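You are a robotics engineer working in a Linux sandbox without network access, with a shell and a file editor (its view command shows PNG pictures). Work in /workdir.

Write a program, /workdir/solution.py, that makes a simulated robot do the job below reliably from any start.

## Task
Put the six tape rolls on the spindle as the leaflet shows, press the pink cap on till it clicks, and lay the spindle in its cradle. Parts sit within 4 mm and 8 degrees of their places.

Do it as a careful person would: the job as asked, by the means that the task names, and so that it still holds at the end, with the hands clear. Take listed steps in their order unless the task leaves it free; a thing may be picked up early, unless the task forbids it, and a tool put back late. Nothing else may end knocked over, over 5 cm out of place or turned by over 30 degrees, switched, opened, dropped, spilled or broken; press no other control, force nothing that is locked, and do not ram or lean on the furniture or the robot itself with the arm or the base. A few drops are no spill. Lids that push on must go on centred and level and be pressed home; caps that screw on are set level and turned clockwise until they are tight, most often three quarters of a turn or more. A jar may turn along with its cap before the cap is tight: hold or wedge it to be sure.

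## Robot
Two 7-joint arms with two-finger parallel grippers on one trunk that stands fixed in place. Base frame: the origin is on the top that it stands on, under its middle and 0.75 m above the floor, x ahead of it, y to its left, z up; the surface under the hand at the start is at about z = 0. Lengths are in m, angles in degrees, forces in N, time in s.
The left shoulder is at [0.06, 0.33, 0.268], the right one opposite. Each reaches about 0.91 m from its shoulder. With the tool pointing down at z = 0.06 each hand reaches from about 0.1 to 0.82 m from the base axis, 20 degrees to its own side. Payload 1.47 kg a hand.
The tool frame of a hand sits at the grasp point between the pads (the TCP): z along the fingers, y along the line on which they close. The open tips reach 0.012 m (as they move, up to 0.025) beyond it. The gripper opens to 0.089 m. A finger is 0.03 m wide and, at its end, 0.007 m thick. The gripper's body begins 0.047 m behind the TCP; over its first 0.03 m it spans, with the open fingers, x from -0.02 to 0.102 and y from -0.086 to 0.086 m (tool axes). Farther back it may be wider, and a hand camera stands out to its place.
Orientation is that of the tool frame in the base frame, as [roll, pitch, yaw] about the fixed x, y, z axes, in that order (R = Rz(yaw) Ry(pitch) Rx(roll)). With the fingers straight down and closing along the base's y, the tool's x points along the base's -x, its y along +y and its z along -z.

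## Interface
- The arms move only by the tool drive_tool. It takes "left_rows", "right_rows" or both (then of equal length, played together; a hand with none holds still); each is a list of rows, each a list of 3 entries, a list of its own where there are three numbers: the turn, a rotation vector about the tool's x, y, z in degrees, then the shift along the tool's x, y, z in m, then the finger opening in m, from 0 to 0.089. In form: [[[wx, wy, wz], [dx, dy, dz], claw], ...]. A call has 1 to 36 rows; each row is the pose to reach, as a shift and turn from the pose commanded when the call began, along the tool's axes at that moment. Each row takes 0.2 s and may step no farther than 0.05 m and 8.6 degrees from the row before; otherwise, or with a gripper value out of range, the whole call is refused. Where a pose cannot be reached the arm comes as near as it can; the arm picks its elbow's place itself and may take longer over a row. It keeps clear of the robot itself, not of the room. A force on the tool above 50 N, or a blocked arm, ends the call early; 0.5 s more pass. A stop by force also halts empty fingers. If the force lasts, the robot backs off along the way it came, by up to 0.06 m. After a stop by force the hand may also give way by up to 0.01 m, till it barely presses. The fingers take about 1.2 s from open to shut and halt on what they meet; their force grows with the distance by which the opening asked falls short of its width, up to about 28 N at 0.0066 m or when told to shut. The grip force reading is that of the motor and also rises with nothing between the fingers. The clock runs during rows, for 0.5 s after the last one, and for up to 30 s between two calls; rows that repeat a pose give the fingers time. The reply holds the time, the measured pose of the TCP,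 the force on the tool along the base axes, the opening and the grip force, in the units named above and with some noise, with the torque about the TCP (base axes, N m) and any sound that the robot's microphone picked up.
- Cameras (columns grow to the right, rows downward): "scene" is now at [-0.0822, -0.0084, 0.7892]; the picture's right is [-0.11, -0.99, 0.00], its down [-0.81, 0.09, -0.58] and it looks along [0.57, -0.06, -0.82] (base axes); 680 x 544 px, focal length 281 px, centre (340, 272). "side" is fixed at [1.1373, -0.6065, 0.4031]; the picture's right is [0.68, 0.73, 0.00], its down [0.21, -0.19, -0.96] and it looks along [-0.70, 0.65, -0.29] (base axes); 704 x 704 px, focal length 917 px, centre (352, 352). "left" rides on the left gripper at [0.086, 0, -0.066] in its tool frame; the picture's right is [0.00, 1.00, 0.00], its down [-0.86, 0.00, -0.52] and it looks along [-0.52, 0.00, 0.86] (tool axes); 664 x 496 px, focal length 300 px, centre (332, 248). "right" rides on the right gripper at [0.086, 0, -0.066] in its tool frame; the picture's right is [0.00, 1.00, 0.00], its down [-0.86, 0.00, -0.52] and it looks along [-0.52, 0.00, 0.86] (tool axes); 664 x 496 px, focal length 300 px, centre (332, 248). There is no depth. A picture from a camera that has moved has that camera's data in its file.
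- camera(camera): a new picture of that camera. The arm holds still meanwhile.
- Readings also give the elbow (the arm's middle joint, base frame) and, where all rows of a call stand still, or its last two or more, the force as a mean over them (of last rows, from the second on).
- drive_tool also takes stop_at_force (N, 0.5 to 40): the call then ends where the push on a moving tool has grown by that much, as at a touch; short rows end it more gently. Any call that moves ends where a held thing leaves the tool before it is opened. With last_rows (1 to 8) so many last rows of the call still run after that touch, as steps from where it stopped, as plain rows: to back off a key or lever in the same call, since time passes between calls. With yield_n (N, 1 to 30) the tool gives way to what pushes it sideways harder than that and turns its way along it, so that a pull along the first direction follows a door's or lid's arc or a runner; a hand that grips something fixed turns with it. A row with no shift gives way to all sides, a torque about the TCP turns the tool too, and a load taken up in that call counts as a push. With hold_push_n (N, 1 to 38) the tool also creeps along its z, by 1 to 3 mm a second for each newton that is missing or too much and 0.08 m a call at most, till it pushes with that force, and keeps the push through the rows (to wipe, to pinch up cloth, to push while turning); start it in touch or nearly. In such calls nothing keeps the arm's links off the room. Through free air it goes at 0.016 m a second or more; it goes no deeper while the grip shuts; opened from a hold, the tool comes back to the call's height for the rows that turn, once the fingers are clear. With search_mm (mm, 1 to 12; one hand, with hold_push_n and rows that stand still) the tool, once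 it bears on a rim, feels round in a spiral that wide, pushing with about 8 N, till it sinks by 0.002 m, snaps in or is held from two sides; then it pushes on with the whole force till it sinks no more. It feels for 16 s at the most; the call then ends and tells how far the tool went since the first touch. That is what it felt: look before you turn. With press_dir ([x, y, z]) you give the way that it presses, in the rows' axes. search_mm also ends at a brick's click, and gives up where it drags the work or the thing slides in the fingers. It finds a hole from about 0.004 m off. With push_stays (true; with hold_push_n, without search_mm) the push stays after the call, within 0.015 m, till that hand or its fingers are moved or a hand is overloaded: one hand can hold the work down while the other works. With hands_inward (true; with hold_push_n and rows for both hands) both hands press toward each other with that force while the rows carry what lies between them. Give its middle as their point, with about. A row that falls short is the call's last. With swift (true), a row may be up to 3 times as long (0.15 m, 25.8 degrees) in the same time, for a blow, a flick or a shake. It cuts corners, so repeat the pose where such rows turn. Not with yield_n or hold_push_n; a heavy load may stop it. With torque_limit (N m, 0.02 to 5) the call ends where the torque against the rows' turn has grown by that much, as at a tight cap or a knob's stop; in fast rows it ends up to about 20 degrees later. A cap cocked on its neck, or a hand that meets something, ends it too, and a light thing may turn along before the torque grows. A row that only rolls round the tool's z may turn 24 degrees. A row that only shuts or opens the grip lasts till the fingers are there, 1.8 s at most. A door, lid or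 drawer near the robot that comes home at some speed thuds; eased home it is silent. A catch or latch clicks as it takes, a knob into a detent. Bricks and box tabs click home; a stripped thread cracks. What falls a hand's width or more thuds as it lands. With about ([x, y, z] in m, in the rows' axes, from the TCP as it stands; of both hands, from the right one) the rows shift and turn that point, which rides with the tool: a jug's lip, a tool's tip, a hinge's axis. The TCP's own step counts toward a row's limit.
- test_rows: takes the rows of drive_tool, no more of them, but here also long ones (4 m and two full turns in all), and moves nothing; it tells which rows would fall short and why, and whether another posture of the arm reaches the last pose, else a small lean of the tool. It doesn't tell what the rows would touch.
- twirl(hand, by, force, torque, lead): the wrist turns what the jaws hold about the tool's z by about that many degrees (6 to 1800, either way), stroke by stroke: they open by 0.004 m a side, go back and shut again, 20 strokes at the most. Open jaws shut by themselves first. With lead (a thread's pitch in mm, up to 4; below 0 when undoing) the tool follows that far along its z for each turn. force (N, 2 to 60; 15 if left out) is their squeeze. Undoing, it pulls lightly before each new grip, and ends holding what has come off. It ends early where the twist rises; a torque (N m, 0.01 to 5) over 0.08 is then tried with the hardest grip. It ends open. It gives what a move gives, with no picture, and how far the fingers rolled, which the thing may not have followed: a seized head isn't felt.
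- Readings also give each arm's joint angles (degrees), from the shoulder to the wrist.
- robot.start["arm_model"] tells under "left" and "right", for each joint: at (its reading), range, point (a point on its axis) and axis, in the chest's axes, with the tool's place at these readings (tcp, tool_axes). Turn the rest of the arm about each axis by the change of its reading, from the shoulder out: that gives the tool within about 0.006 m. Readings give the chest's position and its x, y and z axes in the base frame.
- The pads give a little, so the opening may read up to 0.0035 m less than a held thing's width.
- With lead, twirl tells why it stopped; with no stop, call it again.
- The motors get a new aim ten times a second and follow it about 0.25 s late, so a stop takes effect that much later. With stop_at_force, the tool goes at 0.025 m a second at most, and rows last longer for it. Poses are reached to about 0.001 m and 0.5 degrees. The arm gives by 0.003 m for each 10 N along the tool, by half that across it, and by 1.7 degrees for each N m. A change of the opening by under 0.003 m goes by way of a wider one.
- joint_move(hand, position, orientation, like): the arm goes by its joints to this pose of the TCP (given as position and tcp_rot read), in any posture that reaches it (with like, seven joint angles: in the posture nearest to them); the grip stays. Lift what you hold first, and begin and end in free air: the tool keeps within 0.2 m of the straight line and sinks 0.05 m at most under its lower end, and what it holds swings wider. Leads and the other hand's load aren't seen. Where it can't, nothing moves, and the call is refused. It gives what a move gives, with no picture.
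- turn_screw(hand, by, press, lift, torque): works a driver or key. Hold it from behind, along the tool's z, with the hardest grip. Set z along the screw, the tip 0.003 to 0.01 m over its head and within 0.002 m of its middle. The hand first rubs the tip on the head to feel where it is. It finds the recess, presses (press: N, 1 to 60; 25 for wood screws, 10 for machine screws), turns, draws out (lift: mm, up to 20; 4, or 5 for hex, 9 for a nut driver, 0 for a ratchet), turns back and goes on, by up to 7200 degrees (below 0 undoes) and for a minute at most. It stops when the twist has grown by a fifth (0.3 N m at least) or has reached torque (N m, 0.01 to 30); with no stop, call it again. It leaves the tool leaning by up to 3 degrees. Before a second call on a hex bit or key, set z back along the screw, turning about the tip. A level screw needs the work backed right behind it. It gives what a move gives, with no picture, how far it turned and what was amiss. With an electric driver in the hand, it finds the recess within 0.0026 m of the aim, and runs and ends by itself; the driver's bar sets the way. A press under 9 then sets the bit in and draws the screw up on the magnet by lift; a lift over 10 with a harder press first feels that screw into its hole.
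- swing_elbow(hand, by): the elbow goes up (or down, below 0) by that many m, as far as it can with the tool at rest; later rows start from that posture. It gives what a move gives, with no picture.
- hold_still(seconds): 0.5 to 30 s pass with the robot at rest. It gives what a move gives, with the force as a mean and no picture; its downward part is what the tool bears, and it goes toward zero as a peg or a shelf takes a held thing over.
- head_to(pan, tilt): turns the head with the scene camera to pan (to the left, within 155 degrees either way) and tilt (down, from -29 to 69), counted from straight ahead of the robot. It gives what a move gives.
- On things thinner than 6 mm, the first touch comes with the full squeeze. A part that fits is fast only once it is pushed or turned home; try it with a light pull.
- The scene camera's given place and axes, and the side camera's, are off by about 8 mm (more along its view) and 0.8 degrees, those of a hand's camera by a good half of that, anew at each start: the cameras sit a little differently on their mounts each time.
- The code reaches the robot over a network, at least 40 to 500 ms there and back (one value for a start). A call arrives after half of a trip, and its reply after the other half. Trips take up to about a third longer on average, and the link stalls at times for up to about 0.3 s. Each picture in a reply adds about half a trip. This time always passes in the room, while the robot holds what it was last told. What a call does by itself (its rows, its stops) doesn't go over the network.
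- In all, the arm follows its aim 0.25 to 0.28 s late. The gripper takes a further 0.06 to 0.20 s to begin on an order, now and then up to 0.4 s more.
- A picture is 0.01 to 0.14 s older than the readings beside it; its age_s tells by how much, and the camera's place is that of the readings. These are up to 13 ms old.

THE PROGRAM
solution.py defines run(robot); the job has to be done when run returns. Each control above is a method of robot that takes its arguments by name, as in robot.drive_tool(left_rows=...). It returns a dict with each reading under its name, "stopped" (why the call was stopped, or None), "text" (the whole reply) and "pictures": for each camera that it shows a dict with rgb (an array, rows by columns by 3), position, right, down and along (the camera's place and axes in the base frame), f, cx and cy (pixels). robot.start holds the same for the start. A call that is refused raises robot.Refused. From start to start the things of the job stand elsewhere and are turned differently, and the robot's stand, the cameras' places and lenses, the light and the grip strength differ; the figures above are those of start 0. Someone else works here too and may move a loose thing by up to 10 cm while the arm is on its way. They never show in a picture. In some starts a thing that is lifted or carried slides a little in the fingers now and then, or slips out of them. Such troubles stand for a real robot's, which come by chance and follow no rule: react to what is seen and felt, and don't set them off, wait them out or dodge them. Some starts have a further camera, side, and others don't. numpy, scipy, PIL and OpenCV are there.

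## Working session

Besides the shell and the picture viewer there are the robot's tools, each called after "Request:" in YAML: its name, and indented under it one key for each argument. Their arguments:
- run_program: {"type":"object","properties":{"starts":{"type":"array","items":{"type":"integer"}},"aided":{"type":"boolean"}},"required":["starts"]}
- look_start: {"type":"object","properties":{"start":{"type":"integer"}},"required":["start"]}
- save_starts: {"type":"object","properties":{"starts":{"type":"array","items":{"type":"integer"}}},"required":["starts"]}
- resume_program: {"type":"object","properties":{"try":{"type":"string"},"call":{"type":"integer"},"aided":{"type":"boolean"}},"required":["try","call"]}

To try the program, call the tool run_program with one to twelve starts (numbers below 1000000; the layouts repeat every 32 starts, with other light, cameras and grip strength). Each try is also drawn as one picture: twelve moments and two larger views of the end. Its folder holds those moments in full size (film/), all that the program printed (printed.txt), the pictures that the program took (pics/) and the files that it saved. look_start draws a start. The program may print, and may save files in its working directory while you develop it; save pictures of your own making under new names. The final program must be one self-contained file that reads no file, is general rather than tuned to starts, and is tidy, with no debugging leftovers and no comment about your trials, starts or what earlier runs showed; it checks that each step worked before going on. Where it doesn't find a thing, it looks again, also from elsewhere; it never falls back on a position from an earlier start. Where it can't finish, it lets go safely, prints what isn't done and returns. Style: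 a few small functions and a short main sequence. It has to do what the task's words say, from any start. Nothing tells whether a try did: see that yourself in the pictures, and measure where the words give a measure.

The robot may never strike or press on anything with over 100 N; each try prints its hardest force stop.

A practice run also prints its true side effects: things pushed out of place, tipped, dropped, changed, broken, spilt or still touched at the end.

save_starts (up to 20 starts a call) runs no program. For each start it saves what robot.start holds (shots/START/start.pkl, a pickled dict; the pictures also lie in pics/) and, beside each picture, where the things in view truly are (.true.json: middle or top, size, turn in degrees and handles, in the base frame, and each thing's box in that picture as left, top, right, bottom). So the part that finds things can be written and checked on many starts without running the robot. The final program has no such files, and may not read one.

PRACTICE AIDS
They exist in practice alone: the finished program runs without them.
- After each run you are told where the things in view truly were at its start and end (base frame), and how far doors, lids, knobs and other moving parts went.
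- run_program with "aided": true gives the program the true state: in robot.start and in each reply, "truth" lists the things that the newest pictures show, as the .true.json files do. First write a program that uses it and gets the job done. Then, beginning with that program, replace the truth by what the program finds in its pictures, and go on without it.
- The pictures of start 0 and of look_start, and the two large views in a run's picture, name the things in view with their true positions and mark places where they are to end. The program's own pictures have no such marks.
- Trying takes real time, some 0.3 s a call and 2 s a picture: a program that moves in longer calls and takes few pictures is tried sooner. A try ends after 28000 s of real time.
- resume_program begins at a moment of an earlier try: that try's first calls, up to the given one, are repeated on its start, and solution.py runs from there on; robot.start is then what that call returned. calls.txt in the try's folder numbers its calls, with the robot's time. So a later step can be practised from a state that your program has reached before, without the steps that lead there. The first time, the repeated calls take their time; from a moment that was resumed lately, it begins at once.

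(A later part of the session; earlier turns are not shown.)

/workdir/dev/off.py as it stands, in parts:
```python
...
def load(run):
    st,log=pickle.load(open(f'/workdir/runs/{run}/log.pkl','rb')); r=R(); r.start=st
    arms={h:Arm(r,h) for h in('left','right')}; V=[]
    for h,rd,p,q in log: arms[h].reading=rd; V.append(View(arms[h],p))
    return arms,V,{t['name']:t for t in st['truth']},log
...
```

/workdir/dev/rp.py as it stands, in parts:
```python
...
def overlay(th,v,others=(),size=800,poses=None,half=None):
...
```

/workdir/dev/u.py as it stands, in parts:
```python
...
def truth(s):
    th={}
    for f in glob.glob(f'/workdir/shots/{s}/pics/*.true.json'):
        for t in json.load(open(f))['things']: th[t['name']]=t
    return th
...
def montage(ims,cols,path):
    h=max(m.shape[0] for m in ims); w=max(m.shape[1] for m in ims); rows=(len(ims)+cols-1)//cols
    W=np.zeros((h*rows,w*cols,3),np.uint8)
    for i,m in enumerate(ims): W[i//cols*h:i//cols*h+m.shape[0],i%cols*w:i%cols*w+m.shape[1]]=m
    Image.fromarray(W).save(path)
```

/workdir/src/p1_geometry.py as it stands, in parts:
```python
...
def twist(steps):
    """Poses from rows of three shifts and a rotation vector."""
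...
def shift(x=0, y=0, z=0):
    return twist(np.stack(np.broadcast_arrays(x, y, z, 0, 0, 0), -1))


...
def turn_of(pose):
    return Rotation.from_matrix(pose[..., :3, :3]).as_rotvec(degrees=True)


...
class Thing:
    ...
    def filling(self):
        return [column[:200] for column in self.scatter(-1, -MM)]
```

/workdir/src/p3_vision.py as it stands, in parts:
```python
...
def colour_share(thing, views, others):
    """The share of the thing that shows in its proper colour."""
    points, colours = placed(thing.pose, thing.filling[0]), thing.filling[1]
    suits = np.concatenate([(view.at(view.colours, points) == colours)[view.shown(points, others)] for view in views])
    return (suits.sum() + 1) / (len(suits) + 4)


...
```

```bash
cd /workdir; for s in 20 6; do awk '/== press_cap/{p=1} /TROUBLE the loaded/{if(p){print; exit}} p' runs/011_start$s/dev.log | cut -c1-330 | tail -22; echo; done;  awk '/== stand_spindle/{p=1} /TROUBLE/{if(p){print; exit}} p' runs/011_start6/dev.log | cut -c1-400 | tail -16; ls runs/011_start20
```

```text
  #243 516.9 l drive {'stop_at_force': 5} [594.4 175.8  32.3] w58.2 F [-0.2  0.4  0.4] q [ 32  40 -20  94  18  59   4]  y357 L60   
  #244 518.6 l drive  [594.4 175.9  32.6] w42.1 F [-0.2 -0.5  0.3] q [ 32  40 -20  94  18  60   4]  y357 L60   
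  #245 520.5 l drive {'stop_at_force': 15} [593.7 176.8  53.4] w42.1 F [ 0.4 -0.1  0.1] q [ 33  38 -22  94  18  62   4]  y357 L65   
  #246 524.0 l drive  [594.5 176.5 205.2] w42.1 F [-0.7 -0.4  0.1] q [ 33  28 -24  83  13  82   8]  y381 L77   
  #247 525.7 l joint  [393.5 -42.7 200.8] w42.1 F [-0.2 -0.8  0.8] q [ 50   0  -1 125  -6  44  23] dq0 y396 L114   
    M1 pink cap sup 0.86 col 0.98 moved [ 0.  -0.1 -0.4] [ 0.  -0.5 -0. ] err [ 0.4 -0.6  0.8] tilt 0.5/1
    M1 spindle sup 0.65 col 0.95 moved [ 0.4 -0.2 -0. ] [0.2 0.5 0. ] err [ 1.4 -0.6 -0.7] tilt 0.6/0
  #250 529.5 l drive  [395.5 -42.2 179.9] w42.1 F [-0.6  0.  -0.8] q [ 50   2   0 126  -6  42  24]  y388 L114   
    M1 pink cap sup 0.85 col 0.98 moved [0.  0.1 0.2] [ 0.  -0.1  0. ] err [-0.4 -0.7  0.5] tilt 0.6/1
    M1 spindle sup 0.66 col 0.80 moved [-0.3  0.2  0. ] [ 0.1  0.1 -0. ] err [ 1.1 -0.5 -0.7] tilt 0.7/0
  #253 533.1 l drive  [394.6 -44.3 175.5] w42.1 F [ 0.   0.5 -0.3] q [ 50   3   0 125  -5  42  23]  y384 L114   
  #254 535.5 l drive {'stop_at_force': 4} [394.6 -42.4 165.2] w42.1 F [ 0.2  0.5 -0.2] q [ 50   4   0 126  -6  40  24]  y383 L114   
  #255 537.7 l drive {'stop_at_force': 5} [395.  -43.3 152.5] w42.1 F [0.3 0.8 0.6] q [ 50   5   0 127  -6  38  24]  y378 L113 stopped in row 7 (left hand): the force on the tool changed by as much as was asked; the commanded pose now lies on the row's line, as far along as the tool got {'stopped in row 7 (left hand)': "the forc
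  #256 542.5 l drive {'hold_push_n': 25} [399.4 -47.2 148.1] w41.5 F [-0.8  2.1 25.5] q [ 50   6   0 127  -7  36  24]  y374 L113  {'heard': 'snap'} heard: snap
  #257 544.9 l drive  [399.1 -46.7 148.1] w57.8 F [-0.4 -0.6  0. ] q [ 49   6   0 127  -7  36  24]  y374 L113   
  #258 546.9 l drive  [385.9 -38.5 189.3] w57.8 F [0.3 0.  0.1] q [ 49   0   1 126  -6  44  24]  y396 L113   
    M1 pink cap sup 0.85 col 0.96 moved [-1.6  0.8  2.3] [ 0.8 -1.3 -0. ] err [-0.1 -0.2  0.7] tilt 1.7/0
== lay_down cpu 182
  #261 551.8 l drive  [385.5 -38.1 197.2] w58.1 F [-0.1  0.4  0.2] q [ 49  -1   1 126  -6  45  24]  y399 L113   
  #262 555.9 l joint  [421.5  19.1 199. ] w57.5 F [ 0.1  0.1 -0.6] q [  28   17  -16  120   69   88 -138] dq4 y412 L84   
    M1 loaded spindle sup 0.13 col 0.07 moved [ 1.5 -0.4  0.1] [-0.5  0.5 -0. ] err [ 0.7  1.  -0.6] tilt 0.6/0
TROUBLE the loaded spindle is not where it should be

  #293 634.7 l drive  [470.   44.3  36.4] w42.0 F [0.1 0.  0.4] q [ 33  30   2 108   0  54   6]  y346 L49   
  #294 636.8 l drive {'stop_at_force': 15} [470.3  44.5  56.7] w42.0 F [-0.4  1.   0.8] q [ 33  27   2 108   0  56   6]  y351 L50   
  #295 640.3 l drive  [469.6  45.6 200.3] w42.0 F [ 0.  -0.2  0.7] q [32 16  2 99  1 77  6]  y379 L49   
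  #296 642.2 l joint  [387.5  59.4 201.2] w42.0 F [-0.2 -0.1  0.3] q [ 33  -3   1 124  12  64  58] dq0 y430 L51   
    M1 pink cap sup 0.82 col 0.96 moved [ 0.1 -0.1  0.2] [-0.  -0.5 -0. ] err [ 0.3  0.1 -0.1] tilt 0.6/0
    M1 spindle sup 0.65 col 0.93 moved [ 1.   0.5 -0. ] [ 0.   0.2 -0. ] err [-0.   0.5 -1.1] tilt 0.2/0
  #299 645.9 l drive  [389.1  59.4 180.8] w42.0 F [-1.1  0.  -0.3] q [ 33  -1   1 126  13  62  58]  y425 L50   
    M1 pink cap sup 0.81 col 0.96 moved [0.  0.1 0.4] [ 0.  0. -0.] err [0.6 0.  0.8] tilt 0.3/1
    M1 spindle sup 0.55 col 0.89 moved [-0.2 -0.3  0. ] [ 0.  0. -0.] err [-0.2  0.2 -1.1] tilt 0.2/0
  #302 649.3 l drive  [388.   59.3 174.4] w42.0 F [-1.1  0.  -0.4] q [ 33  -1   1 126  13  61  57]  y424 L50   
  #303 651.4 l drive {'stop_at_force': 4} [388.5  60.2 165.7] w42.0 F [ 0.5 -1.2  1.1] q [ 33   0   1 127  13  59  56]  y422 L50   
  #304 653.5 l drive {'stop_at_force': 5} [388.7  59.5 152.6] w42.0 F [ 0.9 -0.1  0.3] q [ 33   1   1 128  14  57  56]  y419 L50 stopped in row 7 (left hand): the force on the tool changed by as much as was asked; the commanded pose now lies on the row's line, as far along as the tool got {'stopped in row 7 (left hand)': "the fo
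  #305 658.1 l drive {'hold_push_n': 25} [392.3  58.  146. ] w42.0 F [-3.6  3.3 24.1] q [ 33   2   1 128  14  56  55]  y415 L50  {'heard': 'snap'} heard: snap
  #306 660.5 l drive  [392.3  57.9 147.3] w57.9 F [ 0.3 -0.7  0.4] q [ 33   2   1 128  14  56  56]  y416 L50  {'heard': 'pop'} 
  #307 662.3 l drive  [399.9  66.3 190.6] w57.9 F [ 0.   0.4 -0.4] q [ 32  -1   1 124  13  64  56]  y427 L49   
    M1 pink cap sup 0.77 col 0.96 moved [ 0.4 -1.1  3.4] [0.5 0.2 0. ] err [-0.6 -0.8  0.3] tilt 0.7/0
== lay_down cpu 233
  #310 667.4 l drive  [400.5  65.2 197.7] w57.9 F [-0.7  0.6 -0.1] q [ 32  -1   1 123  13  65  56]  y428 L49   
  #311 669.4 l joint  [439.8 369.9 300.5] w57.9 F [0.2 0.2 1.2] q [ 31 -23 -31 124 -12  76   5] dq3 y524 L48   
  #312 673.8 r joint  [449.3  29.3 199.2] w61.0 F [-0.3  0.1  0.3] q [  21   48    0   70   50  113 -134] dq3 y370 L55   
    M1 loaded spindle sup 0.14 col 0.10 moved [-0.1  0.5 -0. ] [-0.   0.7 -0. ] err [-0.1 -0.3 -1.1] tilt 0.5/0
TROUBLE the loaded spindle is not where it should be

  #68 153.1 l drive {'stop_at_force': 5} [355.2 253.6 136.6] w44.7 F [-1.  -0.1 -0.7] q [ 25 -12  -1 145 -15  64 -32]  y464 L44   
    M1 spindle sup 0.81 col 0.98 moved [ 0.  -0.3 -0.3] [ 0.1 -0.  -0. ] err [-0.6 -1.1 -1.2] tilt 0.5/0
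  #71 157.4 l drive {'stop_at_force': 5} [351.  262.4 107.2] w44.7 F [-1.   0.9 -0.5] q [ 24 -10  -2 148 -17  58 -32]  y460 L43   
  #72 159.0 l drive  [350.9 262.5 107. ] w28.5 F [0.1 0.1 0.1] q [ 24 -10  -2 148 -17  58 -32]  y460 L43   
  #73 161.1 l drive {'stop_at_force': 15} [351.3 262.4 125.7] w28.5 F [ 0.   0.  -0.5] q [ 24 -12  -2 147 -16  62 -33]  y465 L43   
  #74 163.6 l drive  [350.6 262.6 193.8] w28.5 F [-0.3 -0.5 -0.6] q [ 24 -19  -1 141 -14  74 -36]  y479 L43   
  #75 165.4 l joint  [385.1  57.8 193.7] w28.3 F [-1.1 -0.3  0.3] q [ 48  -9   0 135 -25  53 -87] dq3 y433 L70   
    M1 spindle sup 0.72 col 0.75 moved [-1.4 -0.8 -1.2] [ 0.3 -1.   0. ] err [ 0.   0.2 -2.9] tilt 1.2/1
    M1 socket sup 0.85 col 0.92 moved [-0.4 -0.  -0. ] [0. 0. 0.]
  #78 169.5 l drive  [383.6  57.2 132.7] w28.3 F [ 0.5  1.1 -0.7] q [ 47  -3   1 139 -31  44 -79]  y409 L69   
    M1 spindle sup 0.72 col 0.64 moved [-0.1 -0.   0.7] [-0.   0.2  0. ] err [ 0.1  1.  -1.8] tilt 0.3/1
    M1 socket sup 0.73 col 0.85 moved [0.3 0.2 0. ] [0. 0. 0.]
  #81 172.8 l drive  [384.   55.8 127.3] w28.3 F [-0.5  0.4 -0.8] q [ 47  -2   1 139 -31  43 -79]  y406 L69   
  #82 174.9 l drive {'stop_at_force': 4} [382.9  55.1 121.7] w28.3 F [-1.   0.9  0. ] q [ 47  -1   1 139 -31  42 -79]  y403 L69 stopped in row 7 (left hand): the force on the tool changed by as much as was asked; the commanded pose now lies on the row's line, as far along as the tool got {'stopped in row 7 (left hand)': "the force on the tool changed by as much as was asked; the commanded pose now
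  #83 192.1 l drive {'hold_push_n': 8, 'search_mm': 4} [384.5  53.9 121.2] w28.3 F [3.  1.  6.2] q [ 46  -1   2 139 -32  42 -78]  y403 L68  {'the left tool went since the first touch': [0.0002, -0.0001, -0.0004]} the left tool went since the first touch: [0.0002, -0.0001, -0.0004]
TROUBLE the spindle does not go in
calls.pkl
calls.txt
dev.log
film
film.png
fits0.png
fits1.png
fits2.png
pics
printed.txt
solution.py
```

```bash
cd /workdir/dev; python3 - <<'EOF'
import pickle,numpy as np
np.set_printoptions(suppress=True,linewidth=200,precision=4)
for run,ns in(('011_start20',range(255,262)),('011_start6',list(range(304,311))+[82,83,84])):
    st,calls=pickle.load(open(f'/workdir/runs/{run}/calls.pkl','rb'))
    for n in ns:
        name,k,r=calls[n-1]
        if name=='camera': print(n,[ (t['name'][:6],t['centre'],t['tilt']) for t in r['truth'] if t['name'] in('end cap','tape spindle','purple tape roll')]); continue
        rows=k.get('left_rows') or k.get('right_rows')
        print(n,name,{a:b for a,b in k.items() if 'rows' not in a},rows and (len(rows),np.array(rows[-1][1])),r['t'],r['left_position'],r['left_tcp_rot'],r['left_ft_force'],r.get('left_mean force'),r['left_moment'],r.get('heard'))
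    print(calls[ns[1]-1][2]['text'][:200], '...',calls[ns[1]-1][2]['text'][-100:])
EOF
sed -n 1,8p /workdir/runs/011_start6/calls.txt | cut -c1-200
```

```text
255 drive_tool {'stop_at_force': 5} (7, array([-0.0028,  0.0004,  0.0161])) 537.7 [0.395, -0.0433, 0.1525] [-179.8, -10.8, -30.0] [0.3, 0.8, 0.6] None [0.03, 0.0, -0.02] None
256 drive_tool {'hold_push_n': 25, 'press_dir': [-0.18738131458572463, 0.003428822381912236, 0.9822812662986089]} (20, array([0., 0., 0.])) 542.5 [0.3994, -0.0472, 0.1481] [-179.8, -11.8, -30.0] [-0.8, 2.1, 25.5] [-1.3, 2.88, 22.16] [0.27, 0.02, -0.04] snap
257 drive_tool {} (2, array([0., 0., 0.])) 544.9 [0.3991, -0.0467, 0.1481] [-179.6, -11.6, -30.1] [-0.4, -0.6, 0.0] [-0.21, 0.13, 0.03] [0.04, 0.0, -0.01] None
258 drive_tool {} (6, array([ 0.  ,  0.  , -0.06])) 546.9 [0.3859, -0.0385, 0.1893] [-179.6, -10.8, -30.1] [0.3, 0.0, 0.1] None [-0.02, 0.0, -0.01] None
259 hold_still {'seconds': 0.5} None 548.1 [0.386, -0.0384, 0.1891] [-179.6, -10.7, -30.1] [0.4, -0.9, -0.2] [-0.19, -0.19, 0.02] [-0.01, 0.01, -0.02] None
260 [('tape s', [0.39, -0.04, 0.077], 0), ('purple', [0.39, -0.04, 0.113], 0), ('end ca', [0.39, -0.04, 0.127], 0)]
261 drive_tool {} (3, array([ 0.0015, -0.0001, -0.008 ])) 551.8 [0.3855, -0.0381, 0.1972] [-179.6, -10.8, -30.1] [-0.1, 0.4, 0.2] None [0.02, -0.01, 0.04] None
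t: 542.5
left_position: [0.3994, -0.0472, 0.1481]
left_tcp_rot: [-179.8, -11.8, -30.0]
left_ft_force: [-0.8, 2.1, 25.5]
left_mean force: [-1.3, 2.88, 22.16]
left_moment: [0.27, 0.02, -0.04]
left_gripp ...  [[1.0, 0.0, 0.0003], [0.0, 1.0, 0.0], [-0.0003, 0.0, 1.0]]
head pan, tilt: [-3.4, 54.4]
heard: snap
304 drive_tool {'stop_at_force': 5} (7, array([0.0034, 0.0006, 0.0166])) 653.5 [0.3887, 0.0595, 0.1526] [179.8, 12.9, 29.7] [0.9, -0.1, 0.3] None [0.03, -0.07, -0.01] None
305 drive_tool {'hold_push_n': 25, 'press_dir': [0.2232501160109513, -0.003402551542008664, 0.9747552556124538]} (20, array([0., 0., 0.])) 658.1 [0.3923, 0.058, 0.146] [179.6, 12.6, 29.7] [-3.6, 3.3, 24.1] [-3.63, 3.47, 22.14] [0.34, 0.17, 0.01] snap
306 drive_tool {} (2, array([0., 0., 0.])) 660.5 [0.3923, 0.0579, 0.1473] [179.6, 12.6, 29.7] [0.3, -0.7, 0.4] [-0.37, -0.17, 0.35] [-0.01, 0.01, 0.0] pop
307 drive_tool {} (6, array([ 0.  ,  0.  , -0.06])) 662.3 [0.3999, 0.0663, 0.1906] [179.8, 13.0, 29.7] [0.0, 0.4, -0.4] None [-0.01, -0.02, -0.03] None
308 hold_still {'seconds': 0.5} None 663.4 [0.3999, 0.0662, 0.1905] [179.8, 13.0, 29.7] [0.7, 0.8, -0.2] [0.07, -0.25, 0.09] [0.01, 0.02, -0.04] None
309 [('tape s', [0.39, 0.06, 0.077], 0), ('purple', [0.39, 0.059, 0.113], 0), ('end ca', [0.391, 0.06, 0.128], 0)]
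310 drive_tool {} (3, array([-0.0014,  0.    , -0.0062])) 667.4 [0.4005, 0.0652, 0.1977] [179.7, 12.9, 29.7] [-0.7, 0.6, -0.1] None [-0.04, 0.02, 0.0] None
82 drive_tool {'stop_at_force': 4} (8, array([0.0032, 0.0006, 0.0084])) 174.9 [0.3829, 0.0551, 0.1217] [179.5, 20.6, -150.1] [-1.0, 0.9, 0.0] None [0.02, 0.03, 0.02] None
83 drive_tool {'hold_push_n': 8, 'press_dir': [0.3518416484047019, -0.008168556767217602, 0.9360238934600993], 'search_mm': 4} (10, array([0., 0., 0.])) 192.1 [0.3845, 0.0539, 0.1212] [-179.9, 20.8, -149.9] [3.0, 1.0, 6.2] [-0.04, 0.36, 7.5] [0.09, -0.23, 0.01] None
84 drive_tool {} (2, array([0., 0., 0.])) 193.2 [0.3843, 0.0538, 0.1212] [-179.9, 20.8, -149.9] [1.1, 1.6, 6.7] [1.35, 1.28, 6.53] [0.12, -0.16, 0.01] None
t: 658.1
left_position: [0.3923, 0.058, 0.146]
left_tcp_rot: [179.6, 12.6, 29.7]
left_ft_force: [-3.6, 3.3, 24.1]
left_mean force: [-3.63, 3.47, 22.14]
left_moment: [0.34, 0.17, 0.01]
left_gripper_wid ... : [[1.0, 0.0, 0.0003], [0.0, 1.0, 0.0], [-0.0003, 0.0, 1.0]]
head pan, tilt: [4.4, 55.3]
heard: snap
1 1.1 s drive_tool
2 2.1 s drive_tool
3 5.9 s joint_move
4 10.1 s joint_move
5 11.2 s drive_tool
6 15.0 s joint_move
7 16.2 s hold_still
8 16.3 s camera
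```

```bash
cd /workdir/dev; cat > t4.py <<'EOF'
from rp import *
arms,V,th,calls=load('011_start20')
s=th['rack']; ims=[]
print(list(V)[-150:-125])
n0=[n for n in V if n>=260][:14]
for n in n0[1:2]+n0[9:11]:
    v=V[n]; t=v.truth.get('tape spindle'); s.pose=shift(.39,-.04,.0767)
    ims.append(overlay(s,v,size=640)); print(n,colour_share(s,[v],()),np.unique(s.filling[1],return_counts=True))
montage(ims,3,'/workdir/pics/m.png')
EOF
python3 t4.py
```

```text
[185, 188, 195, 198, 205, 210, 213, 216, 223, 226, 233, 236, 239, 242, 249, 252, 260, 264, 271, 274, 277, 280, 283, 286, 290]
264 0.06862745098039216 (array([0, 1, 2, 3, 4, 5, 6, 9]), array([ 12,  12,  17,   9,  16,  16,   9, 109]))
293 0.12254901960784313 (array([0, 1, 2, 3, 4, 5, 6, 9]), array([ 12,  12,  17,   9,  16,  16,   9, 109]))
296 0.20098039215686275 (array([0, 1, 2, 3, 4, 5, 6, 9]), array([ 12,  12,  17,   9,  16,  16,   9, 109]))
```

View /workdir/pics/m.png

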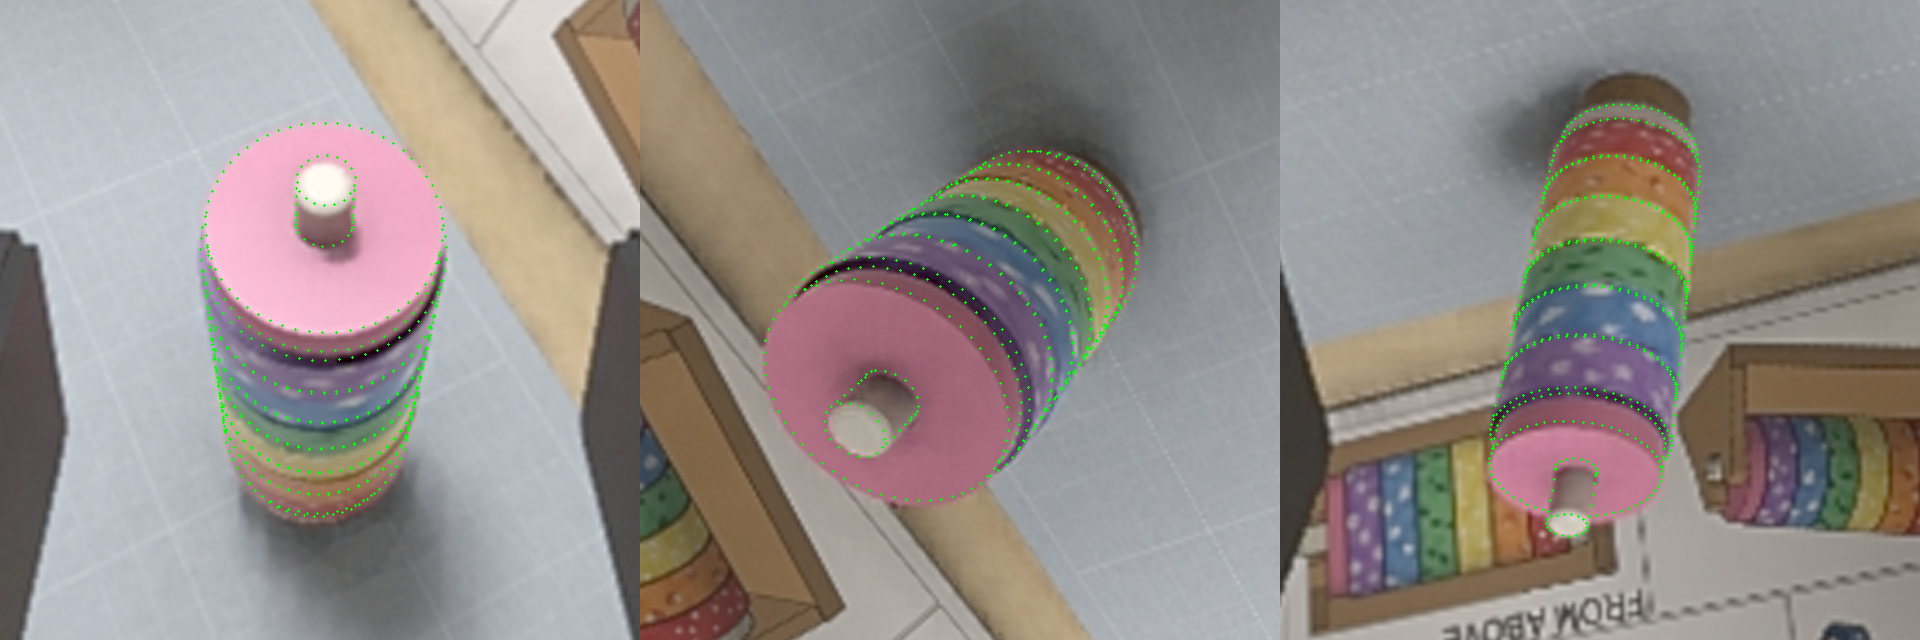

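```bash
cd /workdir/dev; cat > t5.py <<'EOF'
from rp import *
def P(r,h):
    p=shift(*r[h+'_position']); p[:3,:3]=Rotation.from_euler('xyz',r[h+'_tcp_rot'],degrees=True).as_matrix(); return p
for run in sys.argv[1:]:
    st,calls=pickle.load(open(f'/workdir/runs/{run}/calls.pkl','rb')); cmd={}; last=st; E=[]; prev={}; q0={}
    for n,(name,k,r) in enumerate(calls,1):
        if name=='camera' or isinstance(r,str): continue
        if name=='joint_move':
            h=k['hand']; p=shift(*k['position']); p[:3,:3]=Rotation.from_euler('xyz',k['orientation'],degrees=True).as_matrix(); cmd[h]=p; prev[h]=None
        elif name=='drive_tool':
            h='left' if 'left_rows' in k else 'right'; row=k[h+'_rows'][-1]; step=twist(np.r_[row[1],row[0]])
            if r['stopped'] or 'hold_push_n' in k: cmd.pop(h,None)
            elif h in cmd:
                cmd[h]=cmd[h]@step; e=(P(r,h)-cmd[h])[:3,3]*1e3; e2=(P(r,h)-P(last,h)@step)[:3,3]*1e3
                dq=np.array(r[h+'_joint angles'])-last[h+'_joint angles']
                if norm(row[1])>0: E.append(np.r_[e,e2,norm(row[1])*1e3])
                if 40<n<100 and run==sys.argv[1]: print(n,h[0],'vs cmd',e,'vs aim',e2,'len %.0f'%(norm(row[1])*1e3),'dq',dq,turn_of(P(r,h)@inv(cmd[h])))
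        last=r
    E=np.array(E); np.set_printoptions(precision=2)
    for m in (E[:,6]<12,E[:,6]>=12): print(run,m.sum(),'mean',E[m].mean(0),'sd',E[m].std(0))
EOF
python3 t5.py 011_start6 011_start20
```

```text
46 l vs cmd [-0.2  0.5 -0.8] vs aim [-0.   0.3 -0.6] len 90 dq [ -0.5  10.6   0.6   6.7  -0.2 -17.1   0.1] [0.2 0.  0.3]
49 l vs cmd [ 0.4  0.4 -0.4] vs aim [ 0.5 -0.1  0.1] len 30 dq [-0.1  4.8  0.2  0.9 -0.2 -5.7 -0.2] [-0.1 -0.3 -0.1]
52 l vs cmd [ 0.4  0.5 -0.6] vs aim [-0.2  0.2 -0.4] len 30 dq [-0.2  5.5  0.   0.3  0.3 -5.3  0. ] [-0.1 -0.   0.1]
53 l vs cmd [-0.2  0.5 -0.5] vs aim [-0.6  0.   0.1] len 0 dq [ 0.  -0.1  0.1  0.1  0.  -0.1  0.1] [-0.1 -0.   0.1]
54 l vs cmd [-0.8  0.5 -0.5] vs aim [-0.6  0.   0. ] len 20 dq [-0.1 -3.7  0.1 -0.2  0.2  3.9 -0.1] [-0.1 -0.   0.1]
55 l vs cmd [-0.2  0.3 -0. ] vs aim [ 0.6 -0.5  0.4] len 143 dq [ -0.6 -17.7   0.5  -9.6   0.8  27.2  -0.6] [-0.1 -0.   0.1]
57 l vs cmd [-0.2  1.2 -0.1] vs aim [-0.4  1.  -0.3] len 133 dq [ -0.7  16.3   0.1   8.8   6.5 -24.2  -5. ] [-0.   0.   0.2]
65 l vs cmd [-0.2 -0.2 -0.1] vs aim [-0.1  0.1  0.4] len 32 dq [-0.3  2.4 -0.2  3.2 -0.4 -5.7  0.4] [-0.1 -0.  -0.1]
68 l vs cmd [-0.3  0.2  1.2] vs aim [-0.2  0.4  1.4] len 30 dq [-0.7  1.6 -0.4  3.5 -1.2 -4.7  1.1] [-0.   0.   0.1]
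71 l vs cmd [-0.5  0.1  0.9] vs aim [-0.3 -0.3  0.5] len 31 dq [-0.8  2.2 -0.6  3.4 -1.4 -5.7  0.7] [-0.2 -0.1  0.3]
72 l vs cmd [-0.6  0.2  0.7] vs aim [-0.1  0.1 -0.2] len 0 dq [ 0.  -0.1  0.   0.1 -0.1 -0.1 -0.2] [-0.2 -0.1 -0.1]
73 l vs cmd [-0.2  0.1 -0.6] vs aim [ 0.4 -0.1 -1.3] len 20 dq [ 0.1 -2.4  0.2 -1.3  0.7  3.7 -1. ] [-0.2 -0.1 -0.1]
74 l vs cmd [-1.   0.5 -0.1] vs aim [-0.7  0.2  0.5] len 68 dq [ 0.3 -6.8  0.6 -6.   1.6 12.5 -3. ] [-0.1 -0.1 -0.1]
78 l vs cmd [-0.   1.1  0.1] vs aim [ 0.1  1.  -0.2] len 61 dq [-1.1  6.3  0.8  4.2 -6.1 -9.1  7.5] [ 0.1  0.  -0.2]
81 l vs cmd [0.2 0.5 0.3] vs aim [ 0.2 -0.6  0. ] len 6 dq [ 0.   0.9  0.1  0.  -0.5 -0.7  0.7] [ 0.2 -0.3 -0.3]
84 r vs cmd [ 0.1 -0.1 -0.1] vs aim [0. 0. 0.] len 0 dq [0. 0. 0. 0. 0. 0. 0.] [ 0.2 -0.1 -0.2]
87 r vs cmd [ 0.1 -0.2 -0.2] vs aim [ 0.  -0.2  0. ] len 0 dq [ 0.   0.   0.   0.  -0.1  0.   0. ] [ 0.2 -0.1 -0.2]
011_start6 19 mean [-0.21 -0.15 -0.   -0.16 -0.06  0.05  7.25] sd [0.38 0.32 0.39 0.77 0.5  0.57 2.12]
011_start6 73 mean [ 0.    0.04 -0.03  0.01  0.07 -0.07 55.99] sd [ 0.52  0.51  0.52  0.59  0.61  0.64 40.86]
011_start20 18 mean [-0.05 -0.17  0.11  0.02 -0.06  0.06  7.46] sd [0.38 0.34 0.54 0.49 0.71 0.55 2.07]
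011_start20 66 mean [-0.04 -0.01 -0.01 -0.01 -0.05 -0.02 54.26] sd [ 0.51  0.55  0.38  0.65  0.69  0.55 40.54]
```

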